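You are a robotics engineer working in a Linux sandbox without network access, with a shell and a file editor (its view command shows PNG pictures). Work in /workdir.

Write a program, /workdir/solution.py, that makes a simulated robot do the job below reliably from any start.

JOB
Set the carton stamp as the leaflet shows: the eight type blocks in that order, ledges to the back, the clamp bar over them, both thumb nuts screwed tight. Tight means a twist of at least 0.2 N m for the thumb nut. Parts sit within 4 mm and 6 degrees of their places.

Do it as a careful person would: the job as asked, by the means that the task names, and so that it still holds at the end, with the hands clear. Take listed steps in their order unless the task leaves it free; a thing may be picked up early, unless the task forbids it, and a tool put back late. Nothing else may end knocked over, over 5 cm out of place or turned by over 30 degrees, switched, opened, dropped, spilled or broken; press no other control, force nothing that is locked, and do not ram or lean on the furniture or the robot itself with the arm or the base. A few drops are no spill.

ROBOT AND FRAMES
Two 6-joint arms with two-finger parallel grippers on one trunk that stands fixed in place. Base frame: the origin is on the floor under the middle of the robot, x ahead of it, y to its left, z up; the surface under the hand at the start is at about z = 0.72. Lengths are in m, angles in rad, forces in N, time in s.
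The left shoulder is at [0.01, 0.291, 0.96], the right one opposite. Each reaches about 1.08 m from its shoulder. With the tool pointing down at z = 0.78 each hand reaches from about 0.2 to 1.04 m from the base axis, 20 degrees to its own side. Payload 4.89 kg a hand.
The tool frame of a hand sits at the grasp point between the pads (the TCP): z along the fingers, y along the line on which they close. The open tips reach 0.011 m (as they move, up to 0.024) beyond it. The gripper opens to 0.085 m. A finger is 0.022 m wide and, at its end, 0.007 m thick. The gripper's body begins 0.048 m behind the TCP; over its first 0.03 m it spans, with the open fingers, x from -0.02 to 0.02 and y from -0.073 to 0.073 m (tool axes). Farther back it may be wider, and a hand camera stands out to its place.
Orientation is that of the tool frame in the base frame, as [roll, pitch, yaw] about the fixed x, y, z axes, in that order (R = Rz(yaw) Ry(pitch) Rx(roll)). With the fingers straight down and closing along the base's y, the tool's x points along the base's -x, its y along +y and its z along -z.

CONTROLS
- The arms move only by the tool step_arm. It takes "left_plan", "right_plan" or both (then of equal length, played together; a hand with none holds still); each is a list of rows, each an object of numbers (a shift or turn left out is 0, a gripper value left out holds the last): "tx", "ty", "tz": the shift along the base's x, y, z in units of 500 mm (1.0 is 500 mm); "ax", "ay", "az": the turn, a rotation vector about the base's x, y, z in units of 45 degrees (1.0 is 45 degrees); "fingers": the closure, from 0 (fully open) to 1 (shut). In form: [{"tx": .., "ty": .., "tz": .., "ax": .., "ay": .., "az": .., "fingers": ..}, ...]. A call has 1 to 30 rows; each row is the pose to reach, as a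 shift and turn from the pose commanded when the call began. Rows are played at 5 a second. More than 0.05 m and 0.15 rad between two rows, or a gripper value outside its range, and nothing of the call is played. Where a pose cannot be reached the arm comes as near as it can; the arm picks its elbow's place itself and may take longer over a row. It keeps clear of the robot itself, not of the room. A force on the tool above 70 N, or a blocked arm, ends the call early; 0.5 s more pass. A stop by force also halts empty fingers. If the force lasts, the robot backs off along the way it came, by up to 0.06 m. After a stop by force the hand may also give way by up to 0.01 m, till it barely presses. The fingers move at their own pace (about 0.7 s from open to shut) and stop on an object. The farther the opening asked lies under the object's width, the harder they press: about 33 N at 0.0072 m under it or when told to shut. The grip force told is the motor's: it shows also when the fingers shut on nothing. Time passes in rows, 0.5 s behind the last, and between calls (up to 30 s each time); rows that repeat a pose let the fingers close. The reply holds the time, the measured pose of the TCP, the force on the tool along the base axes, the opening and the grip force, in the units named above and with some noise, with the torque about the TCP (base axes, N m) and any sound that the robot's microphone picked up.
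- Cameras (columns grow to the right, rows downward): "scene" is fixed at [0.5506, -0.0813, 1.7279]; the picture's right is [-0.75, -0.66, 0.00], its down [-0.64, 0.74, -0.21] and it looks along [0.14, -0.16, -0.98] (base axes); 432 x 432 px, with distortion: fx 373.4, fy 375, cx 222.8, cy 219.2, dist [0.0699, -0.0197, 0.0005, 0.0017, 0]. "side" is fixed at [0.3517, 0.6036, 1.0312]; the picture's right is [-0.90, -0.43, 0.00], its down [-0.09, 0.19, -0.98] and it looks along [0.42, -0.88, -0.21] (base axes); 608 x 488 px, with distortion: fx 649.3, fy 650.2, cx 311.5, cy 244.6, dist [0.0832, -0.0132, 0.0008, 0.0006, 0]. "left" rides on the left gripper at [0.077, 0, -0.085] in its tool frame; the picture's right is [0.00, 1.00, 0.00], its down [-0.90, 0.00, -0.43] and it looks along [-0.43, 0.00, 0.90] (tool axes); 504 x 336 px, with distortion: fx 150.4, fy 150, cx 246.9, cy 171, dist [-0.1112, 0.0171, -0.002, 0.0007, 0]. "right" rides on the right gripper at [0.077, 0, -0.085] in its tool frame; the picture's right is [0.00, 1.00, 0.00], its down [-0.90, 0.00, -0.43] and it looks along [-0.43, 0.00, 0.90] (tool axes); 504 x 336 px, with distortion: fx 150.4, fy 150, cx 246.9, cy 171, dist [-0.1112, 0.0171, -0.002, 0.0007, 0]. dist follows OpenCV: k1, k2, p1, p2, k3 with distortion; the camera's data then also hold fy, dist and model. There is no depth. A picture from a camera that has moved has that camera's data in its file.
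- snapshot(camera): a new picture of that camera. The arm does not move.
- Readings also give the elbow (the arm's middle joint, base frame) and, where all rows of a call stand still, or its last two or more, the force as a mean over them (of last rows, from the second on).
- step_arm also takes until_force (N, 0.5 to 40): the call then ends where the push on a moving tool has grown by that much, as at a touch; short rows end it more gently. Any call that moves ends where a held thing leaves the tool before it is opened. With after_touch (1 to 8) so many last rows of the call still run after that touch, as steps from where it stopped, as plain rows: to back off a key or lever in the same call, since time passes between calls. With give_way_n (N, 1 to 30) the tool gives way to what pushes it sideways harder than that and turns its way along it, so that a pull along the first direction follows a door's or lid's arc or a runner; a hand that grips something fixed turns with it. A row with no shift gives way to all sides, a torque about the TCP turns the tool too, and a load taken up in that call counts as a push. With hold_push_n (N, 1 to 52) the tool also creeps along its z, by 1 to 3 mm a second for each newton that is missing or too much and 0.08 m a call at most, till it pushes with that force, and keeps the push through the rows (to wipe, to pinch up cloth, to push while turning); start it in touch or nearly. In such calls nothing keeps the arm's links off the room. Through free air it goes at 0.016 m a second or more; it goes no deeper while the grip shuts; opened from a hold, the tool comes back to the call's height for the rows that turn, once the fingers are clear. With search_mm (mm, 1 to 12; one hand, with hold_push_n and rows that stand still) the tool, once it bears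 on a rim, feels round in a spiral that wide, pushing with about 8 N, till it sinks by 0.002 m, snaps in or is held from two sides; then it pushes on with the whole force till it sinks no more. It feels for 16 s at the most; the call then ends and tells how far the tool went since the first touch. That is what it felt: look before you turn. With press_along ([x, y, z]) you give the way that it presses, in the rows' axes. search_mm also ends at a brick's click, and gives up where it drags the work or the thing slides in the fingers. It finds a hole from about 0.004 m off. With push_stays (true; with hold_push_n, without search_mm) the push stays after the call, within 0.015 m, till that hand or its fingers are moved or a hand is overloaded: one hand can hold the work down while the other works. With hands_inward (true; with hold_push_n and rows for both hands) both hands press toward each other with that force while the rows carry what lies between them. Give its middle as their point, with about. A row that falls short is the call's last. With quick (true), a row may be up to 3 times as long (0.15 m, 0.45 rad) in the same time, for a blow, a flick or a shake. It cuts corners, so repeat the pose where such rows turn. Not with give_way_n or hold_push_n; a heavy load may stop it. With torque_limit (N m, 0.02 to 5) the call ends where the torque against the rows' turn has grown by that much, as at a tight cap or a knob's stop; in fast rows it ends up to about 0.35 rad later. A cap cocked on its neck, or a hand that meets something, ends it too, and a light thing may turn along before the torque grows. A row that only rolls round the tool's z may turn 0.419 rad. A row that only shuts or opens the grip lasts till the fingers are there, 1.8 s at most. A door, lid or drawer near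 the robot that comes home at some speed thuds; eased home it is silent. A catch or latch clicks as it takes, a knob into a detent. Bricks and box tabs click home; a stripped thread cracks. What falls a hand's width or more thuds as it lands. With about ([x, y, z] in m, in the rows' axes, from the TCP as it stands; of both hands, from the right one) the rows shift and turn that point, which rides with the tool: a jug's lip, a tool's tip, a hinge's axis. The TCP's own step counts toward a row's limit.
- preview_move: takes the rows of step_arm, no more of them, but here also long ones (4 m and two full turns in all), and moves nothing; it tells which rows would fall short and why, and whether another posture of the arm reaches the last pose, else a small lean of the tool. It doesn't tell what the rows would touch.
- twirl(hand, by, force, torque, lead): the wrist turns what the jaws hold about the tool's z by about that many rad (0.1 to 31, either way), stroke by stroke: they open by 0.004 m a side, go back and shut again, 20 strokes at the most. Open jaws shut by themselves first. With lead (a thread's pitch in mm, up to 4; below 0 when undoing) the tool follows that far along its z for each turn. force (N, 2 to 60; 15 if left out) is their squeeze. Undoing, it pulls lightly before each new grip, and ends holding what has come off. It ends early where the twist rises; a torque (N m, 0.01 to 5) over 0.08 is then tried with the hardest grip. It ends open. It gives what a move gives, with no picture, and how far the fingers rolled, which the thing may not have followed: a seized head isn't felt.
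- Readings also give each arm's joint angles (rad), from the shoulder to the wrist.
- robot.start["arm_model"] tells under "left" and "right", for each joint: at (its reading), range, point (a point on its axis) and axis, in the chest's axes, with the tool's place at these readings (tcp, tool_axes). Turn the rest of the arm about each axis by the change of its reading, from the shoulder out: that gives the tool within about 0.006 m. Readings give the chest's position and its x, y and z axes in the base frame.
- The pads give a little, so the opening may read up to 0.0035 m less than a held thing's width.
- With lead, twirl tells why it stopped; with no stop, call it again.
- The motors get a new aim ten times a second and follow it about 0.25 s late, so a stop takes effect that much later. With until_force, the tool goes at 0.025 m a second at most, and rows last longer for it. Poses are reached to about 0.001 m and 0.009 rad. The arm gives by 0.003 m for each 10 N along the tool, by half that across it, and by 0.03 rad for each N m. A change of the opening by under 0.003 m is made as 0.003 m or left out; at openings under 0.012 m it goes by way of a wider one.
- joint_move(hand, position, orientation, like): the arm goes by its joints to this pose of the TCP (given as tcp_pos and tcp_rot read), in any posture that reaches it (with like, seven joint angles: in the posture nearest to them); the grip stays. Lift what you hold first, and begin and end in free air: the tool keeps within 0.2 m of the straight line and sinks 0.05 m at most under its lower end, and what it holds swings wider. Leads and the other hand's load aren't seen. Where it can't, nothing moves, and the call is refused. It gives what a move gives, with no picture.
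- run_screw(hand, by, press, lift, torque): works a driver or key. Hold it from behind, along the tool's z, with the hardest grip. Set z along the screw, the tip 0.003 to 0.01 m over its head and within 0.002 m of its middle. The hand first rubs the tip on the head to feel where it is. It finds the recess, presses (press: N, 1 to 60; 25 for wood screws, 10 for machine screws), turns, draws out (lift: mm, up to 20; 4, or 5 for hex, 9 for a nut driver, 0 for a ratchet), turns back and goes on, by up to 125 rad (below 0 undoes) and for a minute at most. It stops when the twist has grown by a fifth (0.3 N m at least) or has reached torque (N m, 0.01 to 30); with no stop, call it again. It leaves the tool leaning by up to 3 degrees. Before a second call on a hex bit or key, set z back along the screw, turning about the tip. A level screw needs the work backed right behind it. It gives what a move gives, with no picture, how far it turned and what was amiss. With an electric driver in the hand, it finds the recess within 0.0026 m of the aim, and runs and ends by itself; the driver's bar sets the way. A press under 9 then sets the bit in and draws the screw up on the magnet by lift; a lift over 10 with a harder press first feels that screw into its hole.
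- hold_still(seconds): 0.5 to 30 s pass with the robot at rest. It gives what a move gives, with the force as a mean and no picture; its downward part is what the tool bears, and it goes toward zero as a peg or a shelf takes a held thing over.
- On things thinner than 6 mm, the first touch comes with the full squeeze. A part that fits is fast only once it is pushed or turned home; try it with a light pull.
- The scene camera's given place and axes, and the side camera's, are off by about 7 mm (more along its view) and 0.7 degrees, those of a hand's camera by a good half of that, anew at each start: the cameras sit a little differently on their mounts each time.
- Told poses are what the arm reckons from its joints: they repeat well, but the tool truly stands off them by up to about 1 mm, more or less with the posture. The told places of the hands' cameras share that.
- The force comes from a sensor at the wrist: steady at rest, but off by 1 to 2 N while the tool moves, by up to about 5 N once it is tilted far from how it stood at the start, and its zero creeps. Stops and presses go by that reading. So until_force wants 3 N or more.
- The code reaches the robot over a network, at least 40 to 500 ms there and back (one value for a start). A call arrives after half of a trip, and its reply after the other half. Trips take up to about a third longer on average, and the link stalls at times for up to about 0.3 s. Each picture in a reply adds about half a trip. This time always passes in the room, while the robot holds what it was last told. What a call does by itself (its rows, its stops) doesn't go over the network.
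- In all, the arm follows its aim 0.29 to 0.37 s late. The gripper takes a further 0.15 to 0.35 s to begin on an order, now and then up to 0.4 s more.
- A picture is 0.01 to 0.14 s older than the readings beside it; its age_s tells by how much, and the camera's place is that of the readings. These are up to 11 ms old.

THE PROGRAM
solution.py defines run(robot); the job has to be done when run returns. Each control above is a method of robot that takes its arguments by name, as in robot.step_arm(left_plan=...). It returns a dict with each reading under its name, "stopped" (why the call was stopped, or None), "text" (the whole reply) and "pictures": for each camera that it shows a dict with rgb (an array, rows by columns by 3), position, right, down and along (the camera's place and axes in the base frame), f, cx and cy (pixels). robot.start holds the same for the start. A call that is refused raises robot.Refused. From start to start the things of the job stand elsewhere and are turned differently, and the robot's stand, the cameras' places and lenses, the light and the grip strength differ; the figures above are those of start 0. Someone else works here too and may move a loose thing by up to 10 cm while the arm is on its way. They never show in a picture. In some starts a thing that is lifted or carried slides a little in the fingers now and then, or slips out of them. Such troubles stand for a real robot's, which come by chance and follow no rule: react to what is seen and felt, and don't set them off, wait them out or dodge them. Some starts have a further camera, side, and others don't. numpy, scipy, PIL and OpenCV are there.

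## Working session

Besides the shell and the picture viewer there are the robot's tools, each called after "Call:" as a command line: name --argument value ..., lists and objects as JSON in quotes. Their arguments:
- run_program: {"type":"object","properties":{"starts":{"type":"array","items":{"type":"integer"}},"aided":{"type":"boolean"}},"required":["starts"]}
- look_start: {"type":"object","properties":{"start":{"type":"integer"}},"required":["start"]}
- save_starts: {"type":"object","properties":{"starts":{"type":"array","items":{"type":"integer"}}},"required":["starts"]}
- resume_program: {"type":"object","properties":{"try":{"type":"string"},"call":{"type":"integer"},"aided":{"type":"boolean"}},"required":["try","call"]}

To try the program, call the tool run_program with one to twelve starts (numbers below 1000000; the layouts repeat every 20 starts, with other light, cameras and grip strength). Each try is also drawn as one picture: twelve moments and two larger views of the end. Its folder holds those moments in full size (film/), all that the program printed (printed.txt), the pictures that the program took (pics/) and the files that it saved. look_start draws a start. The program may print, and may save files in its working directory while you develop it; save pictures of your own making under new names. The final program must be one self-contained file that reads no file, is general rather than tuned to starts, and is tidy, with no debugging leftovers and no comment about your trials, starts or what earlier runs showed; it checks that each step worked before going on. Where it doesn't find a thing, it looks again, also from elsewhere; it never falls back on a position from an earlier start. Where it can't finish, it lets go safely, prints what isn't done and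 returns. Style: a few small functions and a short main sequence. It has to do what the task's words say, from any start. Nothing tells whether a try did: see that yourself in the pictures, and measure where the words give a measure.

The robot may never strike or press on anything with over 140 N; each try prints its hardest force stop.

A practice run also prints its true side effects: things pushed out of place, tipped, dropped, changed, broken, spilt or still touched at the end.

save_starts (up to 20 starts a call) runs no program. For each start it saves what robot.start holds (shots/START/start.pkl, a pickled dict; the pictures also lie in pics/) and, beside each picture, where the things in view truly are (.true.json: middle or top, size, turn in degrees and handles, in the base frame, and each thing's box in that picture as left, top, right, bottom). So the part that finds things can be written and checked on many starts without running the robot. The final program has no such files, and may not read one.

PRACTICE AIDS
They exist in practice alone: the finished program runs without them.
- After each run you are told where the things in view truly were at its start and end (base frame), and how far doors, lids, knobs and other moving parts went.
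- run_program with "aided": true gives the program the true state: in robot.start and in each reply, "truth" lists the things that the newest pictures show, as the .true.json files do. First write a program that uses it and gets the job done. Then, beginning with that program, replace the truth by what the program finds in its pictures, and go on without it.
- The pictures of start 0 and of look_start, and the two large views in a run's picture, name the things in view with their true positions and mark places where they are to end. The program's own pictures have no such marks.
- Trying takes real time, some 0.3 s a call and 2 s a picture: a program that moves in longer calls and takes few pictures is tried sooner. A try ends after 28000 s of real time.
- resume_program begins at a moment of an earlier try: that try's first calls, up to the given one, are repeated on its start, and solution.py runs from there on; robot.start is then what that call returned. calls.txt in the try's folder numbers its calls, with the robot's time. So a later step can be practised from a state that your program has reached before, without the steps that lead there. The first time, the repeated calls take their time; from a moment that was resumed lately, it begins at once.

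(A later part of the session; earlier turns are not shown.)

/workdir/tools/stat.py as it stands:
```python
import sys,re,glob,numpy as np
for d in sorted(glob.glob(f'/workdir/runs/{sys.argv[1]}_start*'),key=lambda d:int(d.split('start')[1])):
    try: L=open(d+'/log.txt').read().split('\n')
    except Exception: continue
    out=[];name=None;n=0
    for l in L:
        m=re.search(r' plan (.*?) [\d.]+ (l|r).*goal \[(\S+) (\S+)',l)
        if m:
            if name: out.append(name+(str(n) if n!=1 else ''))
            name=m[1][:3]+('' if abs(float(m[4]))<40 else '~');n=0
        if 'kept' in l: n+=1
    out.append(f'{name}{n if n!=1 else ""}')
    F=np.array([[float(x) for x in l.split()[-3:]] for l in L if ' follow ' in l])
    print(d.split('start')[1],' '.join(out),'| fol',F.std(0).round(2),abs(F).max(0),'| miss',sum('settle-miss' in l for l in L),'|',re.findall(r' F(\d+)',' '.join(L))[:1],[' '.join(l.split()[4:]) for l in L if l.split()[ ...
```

Call:
run_program --starts '[21,22,23,24,25,26,32,33,34,37]'

```text
start 21: the program ran to its end; ended at 1785 s after 698 calls; force stops 0; side effects: none; picture: runs/019_start21/film.png
truly, at the start (base frame, m): arrows type block middle [0.648, 0.025, 0.747], turned 58.0 degrees; letter l type block middle [0.787, 0.207, 0.747], turned 38.0 degrees; letter i type block middle [0.644, -0.311, 0.747], turned -70.0 degrees; letter g type block middle [0.595, 0.152, 0.735], turned 143.0 degrees; letter a type block middle [0.734, -0.291, 0.747], turned -70.0 degrees; letter r type block middle [0.689, -0.227, 0.747], turned -84.0 degrees; letter f type block middle [0.732, 0.143, 0.747], turned -34.0 degrees; wine glass type block middle [0.633, -0.08, 0.747], turned 19.0 degrees; clamp bar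 middle [0.885, -0.068, 0.74], turned -90.0 degrees; thumb nut middle [0.78, 0.147, 0.738], turned -90.0 degrees; thumb nut middle [0.808, -0.316, 0.738], turned 146.0 degrees; stamp block middle [0.775, -0.068, 0.754], turned -90.0 degrees
truly, at the end (base frame, m): arrows type block middle [0.757, 0.005, 0.767], turned -90.0 degrees; letter l type block middle [0.757, -0.018, 0.767], turned -90.0 degrees; letter i type block middle [0.757, -0.033, 0.767], turned -90.0 degrees; letter g type block middle [0.757, -0.051, 0.767], turned -90.0 degrees; letter a type block middle [0.757, -0.074, 0.767], turned -90.0 degrees; letter r type block middle [0.757, -0.097, 0.767], turned -90.0 degrees; letter f type block middle [0.757, -0.117, 0.767], turned -90.0 degrees; wine glass type block middle [0.757, -0.14, 0.767], turned -90.0 degrees; clamp bar middle [0.789, -0.068, 0.768], turned -91.0 degrees; thumb nut middle [0.79, 0.056, 0.771], turned -129.0 degrees; thumb nut middle [0.788, -0.192, 0.771], turned 123.0 degrees
F: it is not where it was; looking again
The stamp is set.

start 22: the program ran to its end; ended at 1567 s after 745 calls; force stops 0; side effects: none; picture: runs/019_start22/film.png
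truly, at the start (base frame, m): arrows type block middle [0.823, -0.364, 0.747], turned -159.0 degrees; letter l type block middle [0.697, 0.081, 0.747], turned 10.0 degrees; letter i type block middle [0.921, -0.373, 0.747], turned 157.0 degrees; letter g type block middle [0.729, 0.148, 0.747], turned -160.0 degrees; letter a type block middle [0.702, -0.13, 0.747], turned 7.0 degrees; letter r type block middle [0.675, -0.381, 0.747], turned 20.0 degrees; letter f type block middle [0.74, 0.0, 0.747], turned -143.0 degrees; wine glass type block middle [0.634, -0.181, 0.733], turned 123.0 degrees; clamp bar middle [0.944, -0.192, 0.74], turned 79.0 degrees; thumb nut middle [0.848, 0.175, 0.733], turned -177.0 degrees; thumb nut middle [0.828, -0.292, 0.738], turned -19.0 degrees; rubber ball middle [0.93, 0.102, 0.754], turned -90.0 degrees; stamp block middle [0.825, -0.118, 0.754], turned -90.0 degrees; type work board middle [0.83, -0.118, 0.731], turned -90.0 degrees
truly, at the end (base frame, m): arrows type block middle [0.807, -0.045, 0.767], turned -90.0 degrees; letter l type block middle [0.807, -0.068, 0.767], turned -90.0 degrees; letter i type block middle [0.808, -0.084, 0.767], turned -90.0 degrees; letter g type block middle [0.807, -0.102, 0.767], turned -90.0 degrees; letter a type block middle [0.807, -0.125, 0.767], turned -90.0 degrees; letter r type block middle [0.807, -0.148, 0.767], turned -90.0 degrees; letter f type block middle [0.807, -0.168, 0.767], turned -90.0 degrees; wine glass type block middle [0.808, -0.191, 0.767], turned -90.0 degrees; clamp bar middle [0.84, -0.118, 0.768], turned 90.0 degrees; thumb nut middle [0.839, 0.006, 0.771], turned 70.0 degrees; thumb nut middle [0.839, -0.242, 0.771], turned -41.0 degrees
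The stamp is set.

start 23: the program ran to its end; ended at 1669 s after 753 calls; force stops 0; side effects: none; picture: runs/019_start23/film.png
truly, at the start (base frame, m): arrows type block middle [0.747, -0.239, 0.747], turned -87.0 degrees; letter l type block middle [0.733, 0.162, 0.747], turned 103.0 degrees; letter i type block middle [0.622, -0.122, 0.747], turned 114.0 degrees; letter g type block middle [0.577, 0.196, 0.735], turned -121.0 degrees; letter a type block middle [0.739, -0.296, 0.747], turned 80.0 degrees; letter r type block middle [0.661, -0.275, 0.747], turned 25.0 degrees; letter f type block middle [0.682, 0.155, 0.747], turned 10.0 degrees; wine glass type block middle [0.701, -0.025, 0.747], turned 167.0 degrees; clamp bar middle [0.894, -0.072, 0.74], turned 83.0 degrees; thumb nut middle [0.761, 0.214, 0.738], turned -22.0 degrees; thumb nut middle [0.612, -0.033, 0.732], turned -82.0 degrees; stamp block middle [0.774, -0.018, 0.754], turned -90.0 degrees; rubber ball middle [0.879, 0.202, 0.754], turned -90.0 degrees; type work board middle [0.779, -0.018, 0.731], turned -90.0 degrees
truly, at the end (base frame, m): arrows type block middle [0.758, 0.055, 0.767], turned -90.0 degrees; letter l type block middle [0.758, 0.032, 0.767], turned -90.0 degrees; letter i type block middle [0.758, 0.016, 0.767], turned -90.0 degrees; letter g type block middle [0.757, -0.002, 0.767], turned -90.0 degrees; letter a type block middle [0.757, -0.025, 0.767], turned -90.0 degrees; letter r type block middle [0.757, -0.048, 0.767], turned -90.0 degrees; letter f type block middle [0.756, -0.068, 0.767], turned -90.0 degrees; wine glass type block middle [0.757, -0.091, 0.767], turned -91.0 degrees; clamp bar middle [0.789, -0.019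, 0.768], turned 89.0 degrees; thumb nut middle [0.79, 0.105, 0.771], turned -55.0 degrees; thumb nut middle [0.788, -0.143, 0.771], turned -42.0 degrees
nut: it is not where it was; looking again
The stamp is set.

start 24: the program ran to its end; ended at 1622 s after 724 calls; force stops 0; side effects: none; picture: runs/019_start24/film.png
truly, at the start (base frame, m): arrows type block middle [0.632, -0.318, 0.747], turned 171.0 degrees; letter l type block middle [0.604, -0.171, 0.735], turned -3.0 degrees; letter i type block middle [0.76, -0.295, 0.747], turned 58.0 degrees; letter g type block middle [0.605, 0.166, 0.741], turned 90.0 degrees; letter a type block middle [0.732, 0.208, 0.747], turned -108.0 degrees; letter r type block middle [0.693, -0.144, 0.747], turned -87.0 degrees; letter f type block middle [0.658, 0.017, 0.747], turned -84.0 degrees; wine glass type block middle [0.638, -0.115, 0.747], turned -54.0 degrees; clamp bar middle [0.891, -0.21, 0.74], turned 84.0 degrees; thumb nut middle [0.682, 0.09, 0.738], turned -146.0 degrees; thumb nut middle [0.815, -0.329, 0.738], turned 64.0 degrees; stamp block middle [0.775, -0.068, 0.754], turned -90.0 degrees; type work board middle [0.78, -0.068, 0.731], turned -90.0 degrees
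truly, at the end (base frame, m): arrows type block middle [0.758, 0.005, 0.767], turned -90.0 degrees; letter l type block middle [0.757, -0.018, 0.767], turned -90.0 degrees; letter i type block middle [0.757, -0.034, 0.767], turned -90.0 degrees; letter g type block middle [0.758, -0.052, 0.767], turned -90.0 degrees; letter a type block middle [0.757, -0.075, 0.767], turned -90.0 degrees; letter r type block middle [0.757, -0.098, 0.767], turned -90.0 degrees; letter f type block middle [0.757, -0.118, 0.767], turned -90.0 degrees; wine glass type block middle [0.757, -0.141, 0.767], turned -90.0 degrees; clamp bar middle [0.79, -0.069, 0.768], turned 90.0 degrees; thumb nut middle [0.79, 0.055, 0.771], turned -176.0 degrees; thumb nut middle [0.789, -0.193, 0.771], turned 29.0 degrees
The stamp is set.

start 25: the program ran to its end; ended at 1711 s after 783 calls; force stops 0; side effects: none; picture: runs/019_start25/film.png
truly, at the start (base frame, m): arrows type block middle [0.86, -0.347, 0.747], turned -108.0 degrees; letter l type block middle [0.706, -0.183, 0.742], turned -112.0 degrees; letter i type block middle [0.744, 0.049, 0.747], turned 97.0 degrees; letter g type block middle [0.766, 0.174, 0.747], turned -55.0 degrees; letter a type block middle [0.756, 0.112, 0.747], turned -160.0 degrees; letter r type block middle [0.728, -0.097, 0.747], turned 9.0 degrees; letter f type block middle [0.827, 0.21, 0.747], turned 45.0 degrees; wine glass type block middle [0.876, -0.287, 0.747], turned 148.0 degrees; clamp bar middle [0.985, -0.068, 0.74], turned -90.0 degrees; thumb nut middle [0.918, 0.192, 0.738], turned 112.0 degrees; thumb nut middle [0.965, -0.321, 0.738], turned -30.0 degrees; rubber ball middle [0.98, 0.152, 0.754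], turned -90.0 degrees; stamp block middle [0.875, -0.068, 0.754], turned -90.0 degrees; type work board middle [0.88, -0.068, 0.731], turned -90.0 degrees
truly, at the end (base frame, m): arrows type block middle [0.859, 0.005, 0.767], turned -90.0 degrees; letter l type block middle [0.859, -0.018, 0.767], turned -90.0 degrees; letter i type block middle [0.859, -0.033, 0.767], turned -90.0 degrees; letter g type block middle [0.859, -0.051, 0.767], turned -90.0 degrees; letter a type block middle [0.859, -0.075, 0.767], turned -90.0 degrees; letter r type block middle [0.858, -0.097, 0.767], turned -90.0 degrees; letter f type block middle [0.859, -0.118, 0.767], turned -90.0 degrees; wine glass type block middle [0.859, -0.14, 0.767], turned -90.0 degrees; clamp bar middle [0.892, -0.067, 0.768], turned -90.0 degrees; thumb nut middle [0.891, 0.056, 0.771], turned 78.0 degrees; thumb nut middle [0.891, -0.192, 0.771], turned -40.0 degrees
The stamp is set.

start 26: the program ran to its end; ended at 1663 s after 790 calls; force stops 0; side effects: none; picture: runs/019_start26/film.png
truly, at the start (base frame, m): arrows type block middle [0.669, 0.027, 0.747], turned -36.0 degrees; letter l type block middle [0.757, 0.169, 0.747], turned 26.0 degrees; letter i type block middle [0.67, -0.063, 0.747], turned 66.0 degrees; letter g type block middle [0.654, 0.218, 0.747], turned -170.0 degrees; letter a type block middle [0.606, -0.06, 0.742], turned 98.0 degrees; letter r type block middle [0.628, -0.191, 0.747], turned -147.0 degrees; letter f type block middle [0.641, 0.148, 0.747], turned 6.0 degrees; wine glass type block middle [0.767, -0.28, 0.747], turned -117.0 degrees; clamp bar middle [0.911, -0.202, 0.74], turned -85.0 degrees; thumb nut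 middle [0.77, 0.24, 0.738], turned -40.0 degrees; thumb nut middle [0.686, -0.239, 0.738], turned 73.0 degrees; stamp block middle [0.774, -0.02, 0.754], turned -90.0 degrees; type work board middle [0.779, -0.02, 0.731], turned -90.0 degrees; rubber ball middle [0.88, 0.2, 0.754], turned -90.0 degrees
truly, at the end (base frame, m): arrows type block middle [0.757, 0.054, 0.767], turned -90.0 degrees; letter l type block middle [0.757, 0.031, 0.767], turned -90.0 degrees; letter i type block middle [0.757, 0.016, 0.767], turned -90.0 degrees; letter g type block middle [0.757, -0.002, 0.767], turned -90.0 degrees; letter a type block middle [0.756, -0.026, 0.767], turned -90.0 degrees; letter r type block middle [0.756, -0.048, 0.767], turned -90.0 degrees; letter f type block middle [0.756, -0.069, 0.767], turned -90.0 degrees; wine glass type block middle [0.756, -0.091, 0.767], turned -90.0 degrees; clamp bar middle [0.789, -0.019, 0.768], turned -90.0 degrees; thumb nut middle [0.789, 0.105, 0.771], turned -80.0 degrees; thumb nut middle [0.788, -0.143, 0.771], turned 40.0 degrees
G: it has moved; looking again
G: it is not where it was; looking again
The stamp is set.

start 32: the program ran to its end; ended at 1525 s after 743 calls; force stops 0; side effects: none; picture: runs/019_start32/film.png
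truly, at the start (base frame, m): arrows type block middle [0.641, -0.183, 0.747], turned -136.0 degrees; letter l type block middle [0.772, 0.206, 0.747], turned 154.0 degrees; letter i type block middle [0.696, -0.271, 0.747], turned 71.0 degrees; letter g type block middle [0.626, 0.162, 0.747], turned -24.0 degrees; letter a type block middle [0.606, -0.25, 0.742], turned -101.0 degrees; letter r type block middle [0.668, -0.017, 0.747], turned -124.0 degrees; letter f type block middle [0.751, 0.15, 0.747], turned -33.0 degrees; wine glass type block middle [0.701, -0.343, 0.747], turned 37.0 degrees; clamp bar middle [0.904, -0.14, 0.74], turned -85.0 degrees; thumb nut middle [0.85, 0.225, 0.726], turned -132.0 degrees; thumb nut middle [0.757, -0.333, 0.738], turned -95.0 degrees; stamp block middle [0.775, -0.068, 0.754], turned -90.0 degrees; type work board middle [0.78, -0.068, 0.731], turned -90.0 degrees; rubber ball middle [0.88, 0.152, 0.754], turned -90.0 degrees
truly, at the end (base frame, m): arrows type block middle [0.758, 0.005, 0.767], turned -90.0 degrees; letter l type block middle [0.758, -0.018, 0.767], turned -90.0 degrees; letter i type block middle [0.758, -0.033, 0.767], turned -90.0 degrees; letter g type block middle [0.758, -0.051, 0.767], turned -90.0 degrees; letter a type block middle [0.758, -0.074, 0.767], turned -90.0 degrees; letter r type block middle [0.758, -0.097, 0.767], turned -90.0 degrees; letter f type block middle [0.758, -0.117, 0.767], turned -90.0 degrees; wine glass type block middle [0.758, -0.14, 0.767], turned -90.0 degrees; clamp bar middle [0.79, -0.068, 0.768], turned -90.0 degrees; thumb nut middle [0.79, 0.056, 0.771], turned -176.0 degrees; thumb nut middle [0.789, -0.192, 0.771], turned -112.0 degrees
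The stamp is set.

start 33: the program ran to its end; ended at 1871 s after 973 calls; force stops 0; side effects: none; picture: runs/019_start33/film.png
truly, at the start (base frame, m): arrows type block middle [0.842, -0.337, 0.747], turned -3.0 degrees; letter l type block middle [0.829, 0.225, 0.741], turned 180.0 degrees; letter i type block middle [0.733, -0.292, 0.747], turned 78.0 degrees; letter g type block middle [0.661, 0.197, 0.747], turned 1.0 degrees; letter a type block middle [0.676, -0.017, 0.747], turned -59.0 degrees; letter r type block middle [0.662, -0.334, 0.747], turned 73.0 degrees; letter f type block middle [0.661, 0.044, 0.747], turned 28.0 degrees; wine glass type block middle [0.692, -0.211, 0.747], turned 130.0 degrees; clamp bar middle [0.884, -0.051, 0.74], turned 104.0 degrees; thumb nut middle [0.807, 0.161, 0.738], turned -147.0 degrees; thumb nut middle [0.75, -0.343, 0.738], turned -170.0 degrees; stamp block middle [0.775, -0.068, 0.754], turned -90.0 degrees; type work board middle [0.78, -0.068, 0.731], turned -90.0 degrees; rubber ball middle [0.88, 0.152, 0.754], turned -90.0 degrees
truly, at the end (base frame, m): arrows type block middle [0.758, 0.006, 0.767], turned -90.0 degrees; letter l type block middle [0.757, -0.017, 0.767], turned -90.0 degrees; letter i type block middle [0.758, -0.033, 0.767], turned -90.0 degrees; letter g type block middle [0.758, -0.051, 0.767], turned -90.0 degrees; letter a type block middle [0.757, -0.074, 0.767], turned -90.0 degrees; letter r type block middle [0.758, -0.097, 0.767], turned -90.0 degrees; letter f type block middle [0.758, -0.117, 0.767], turned -90.0 degrees; wine glass type block middle [0.758, -0.14, 0.767], turned -90.0 degrees; clamp bar middle [0.79, -0.067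, 0.768], turned 90.0 degrees; thumb nut middle [0.79, 0.056, 0.771], turned -168.0 degrees; thumb nut middle [0.789, -0.192, 0.771], turned 161.0 degrees
L: the part slipped out of the fingers; looking again
nut: the part slipped out of the fingers; looking again
nut: it would not go in; looking again
The stamp is set.

start 34: the program ran to its end; ended at 1999 s after 876 calls; force stops 0; side effects: none; picture: runs/019_start34/film.png
truly, at the start (base frame, m): arrows type block middle [0.741, -0.13, 0.747], turned -89.0 degrees; letter l type block middle [0.637, -0.065, 0.729], turned -66.0 degrees; letter i type block middle [0.714, -0.31, 0.742], turned 157.0 degrees; letter g type block middle [0.633, 0.223, 0.735], turned -128.0 degrees; letter a type block middle [0.631, -0.222, 0.732], turned 55.0 degrees; letter r type block middle [0.729, 0.178, 0.747], turned 104.0 degrees; letter f type block middle [0.737, 0.045, 0.747], turned -59.0 degrees; wine glass type block middle [0.727, -0.011, 0.747], turned 47.0 degrees; clamp bar middle [0.906, -0.147, 0.74], turned -91.0 degrees; thumb nut middle [0.88, 0.295, 0.726], turned -41.0 degrees; thumb nut middle [0.79, -0.313, 0.726], turned 176.0 degrees; stamp block middle [0.824, -0.018, 0.754], turned -90.0 degrees
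truly, at the end (base frame, m): arrows type block middle [0.807, 0.054, 0.767], turned -90.0 degrees; letter l type block middle [0.807, 0.031, 0.767], turned -90.0 degrees; letter i type block middle [0.808, 0.016, 0.767], turned -90.0 degrees; letter g type block middle [0.807, -0.002, 0.767], turned -90.0 degrees; letter a type block middle [0.807, -0.025, 0.767], turned -90.0 degrees; letter r type block middle [0.807, -0.048, 0.767], turned -90.0 degrees; letter f type block middle [0.807, -0.068, 0.767], turned -90.0 degrees; wine glass type block middle [0.807, -0.091, 0.767], turned -90.0 degrees; clamp bar middle [0.839, -0.019, 0.768], turned -90.0 degrees; thumb nut middle [0.839, 0.105, 0.771], turned -1.0 degrees; thumb nut middle [0.838, -0.143, 0.771], turned 156.0 degrees
The stamp is set.

start 37: the program ran to its end; ended at 1757 s after 840 calls; force stops 0; side effects: none; picture: runs/019_start37/film.png
truly, at the start (base frame, m): arrows type block middle [0.776, -0.038, 0.747], turned 65.0 degrees; letter l type block middle [0.683, -0.246, 0.729], turned -33.0 degrees; letter i type block middle [0.919, -0.362, 0.735], turned 102.0 degrees; letter g type block middle [0.792, 0.232, 0.735], turned 176.0 degrees; letter a type block middle [0.83, -0.265, 0.747], turned -37.0 degrees; letter r type block middle [0.786, -0.363, 0.741], turned 159.0 degrees; letter f type block middle [0.706, -0.109, 0.741], turned -136.0 degrees; wine glass type block middle [0.766, -0.098, 0.747], turned -90.0 degrees; clamp bar middle [0.985, -0.068, 0.74], turned -90.0 degrees; thumb nut middle [0.893, 0.222, 0.73], turned 89.0 degrees; thumb nut middle [0.707, -0.2, 0.726], turned 161.0 degrees; stamp block middle [0.875, -0.068, 0.754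], turned -90.0 degrees
truly, at the end (base frame, m): arrows type block middle [0.859, 0.006, 0.767], turned -90.0 degrees; letter l type block middle [0.858, -0.017, 0.767], turned -90.0 degrees; letter i type block middle [0.859, -0.033, 0.767], turned -90.0 degrees; letter g type block middle [0.858, -0.051, 0.767], turned -90.0 degrees; letter a type block middle [0.858, -0.074, 0.767], turned -90.0 degrees; letter r type block middle [0.858, -0.097, 0.767], turned -90.0 degrees; letter f type block middle [0.858, -0.117, 0.767], turned -90.0 degrees; wine glass type block middle [0.858, -0.14, 0.767], turned -90.0 degrees; clamp bar middle [0.891, -0.067, 0.768], turned -90.0 degrees; thumb nut middle [0.891, 0.056, 0.771], turned -22.0 degrees; thumb nut middle [0.89, -0.192, 0.771], turned 120.0 degrees
The stamp is set.
```

```bash
cd /workdir; ls; ls runs | tail -15; cat tools/build.sh; python tools/stat.py 019 | tail -30
```

```text
pics
runs
shots
solution.py
src
src_013
src_018
src_019
start0
tools
view
018_start18
018_start39
018_start7
018_start8
018_start9
019_start21
019_start22
019_start23
019_start24
019_start25
019_start26
019_start32
019_start33
019_start34
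019_start37
cd /workdir; cat src/[a-d]_*.py > solution.py; [ "$1" = final ] || cat src/z_dev.py >> solution.py; python -c "
import ast;ast.parse(open('solution.py').read())"; wc -l solution.py
21 arr L I G A R F win bar nut nut | fol [0.54 0.29 0.1 ] [1.5  0.7  0.29] | miss 0 | ['32'] ['0.28 0.454 2', '0.28 0.017 2'] ['1892']
22 arr L I G A R F win~ win bar nut~ nut~ nut nut | fol [0.69 0.43 0.18] [2.2 1.  0.4] | miss 0 | ['33'] ['0.28 0.0 2', '0.28 0.157 2'] ['1808']
23 arr L I G A R F win bar nut4 nut~ nut | fol [0.58 0.35 0.17] [1.2  1.5  0.53] | miss 0 | ['35'] ['0.28 0.14 2', '0.28 0.454 2'] ['1995']
24 arr L~ L I G~ G A R F win bar nut nut | fol [0.58 0.31 0.13] [1.3  1.   0.39] | miss 0 | ['37'] ['0.28 0.14 2', '0.28 0.122 2'] ['1923']
25 arr L~ L I G~ G A R F~ F win bar3 nut2 nut~ nut | fol [0.71 0.49 0.16] [1.8  1.3  0.42] | miss 0 | ['36'] ['0.28 0.506 2', '0.28 0.157 2'] ['2018']
26 arr L I G0 G A~ A R F win bar nut nut6 | fol [0.58 0.24 0.11] [1.8  0.8  0.27] | miss 0 | ['41'] ['0.28 0.14 2', '0.28 0.0 2'] ['1999']
32 arr L I G A~ A R F win bar nut5 nut | fol [0.61 0.3  0.14] [1.5  0.9  0.36] | miss 0 | ['44'] ['0.28 0.14 2', '0.28 0.0 2'] ['1828']
33 arr L~ L0 L I G A R F2 win bar nut0 nut14 nut nut | fol [0.5  0.27 0.12] [1.4  0.8  0.35] | miss 0 | ['31'] ['0.28 0.017 2', '0.28 0.454 2'] ['2236']
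34 arr L~ L I~ I G A~ A R F win bar nut~ nut~ nut~ nut nut5 | fol [0.63 0.36 0.16] [1.6 1.  0.5] | miss 0 | ['36'] ['0.28 0.314 2', '0.28 0.0 2'] ['2213']
37 arr L~ L I~ I G~ G A R~ R F~ F win bar nut~ nut nut~ nut | fol [0.83 0.26 0.09] [1.8  0.8  0.27] | miss 0 | ['40'] ['0.28 0.14 2', '0.28 0.14 2'] ['2062']
```

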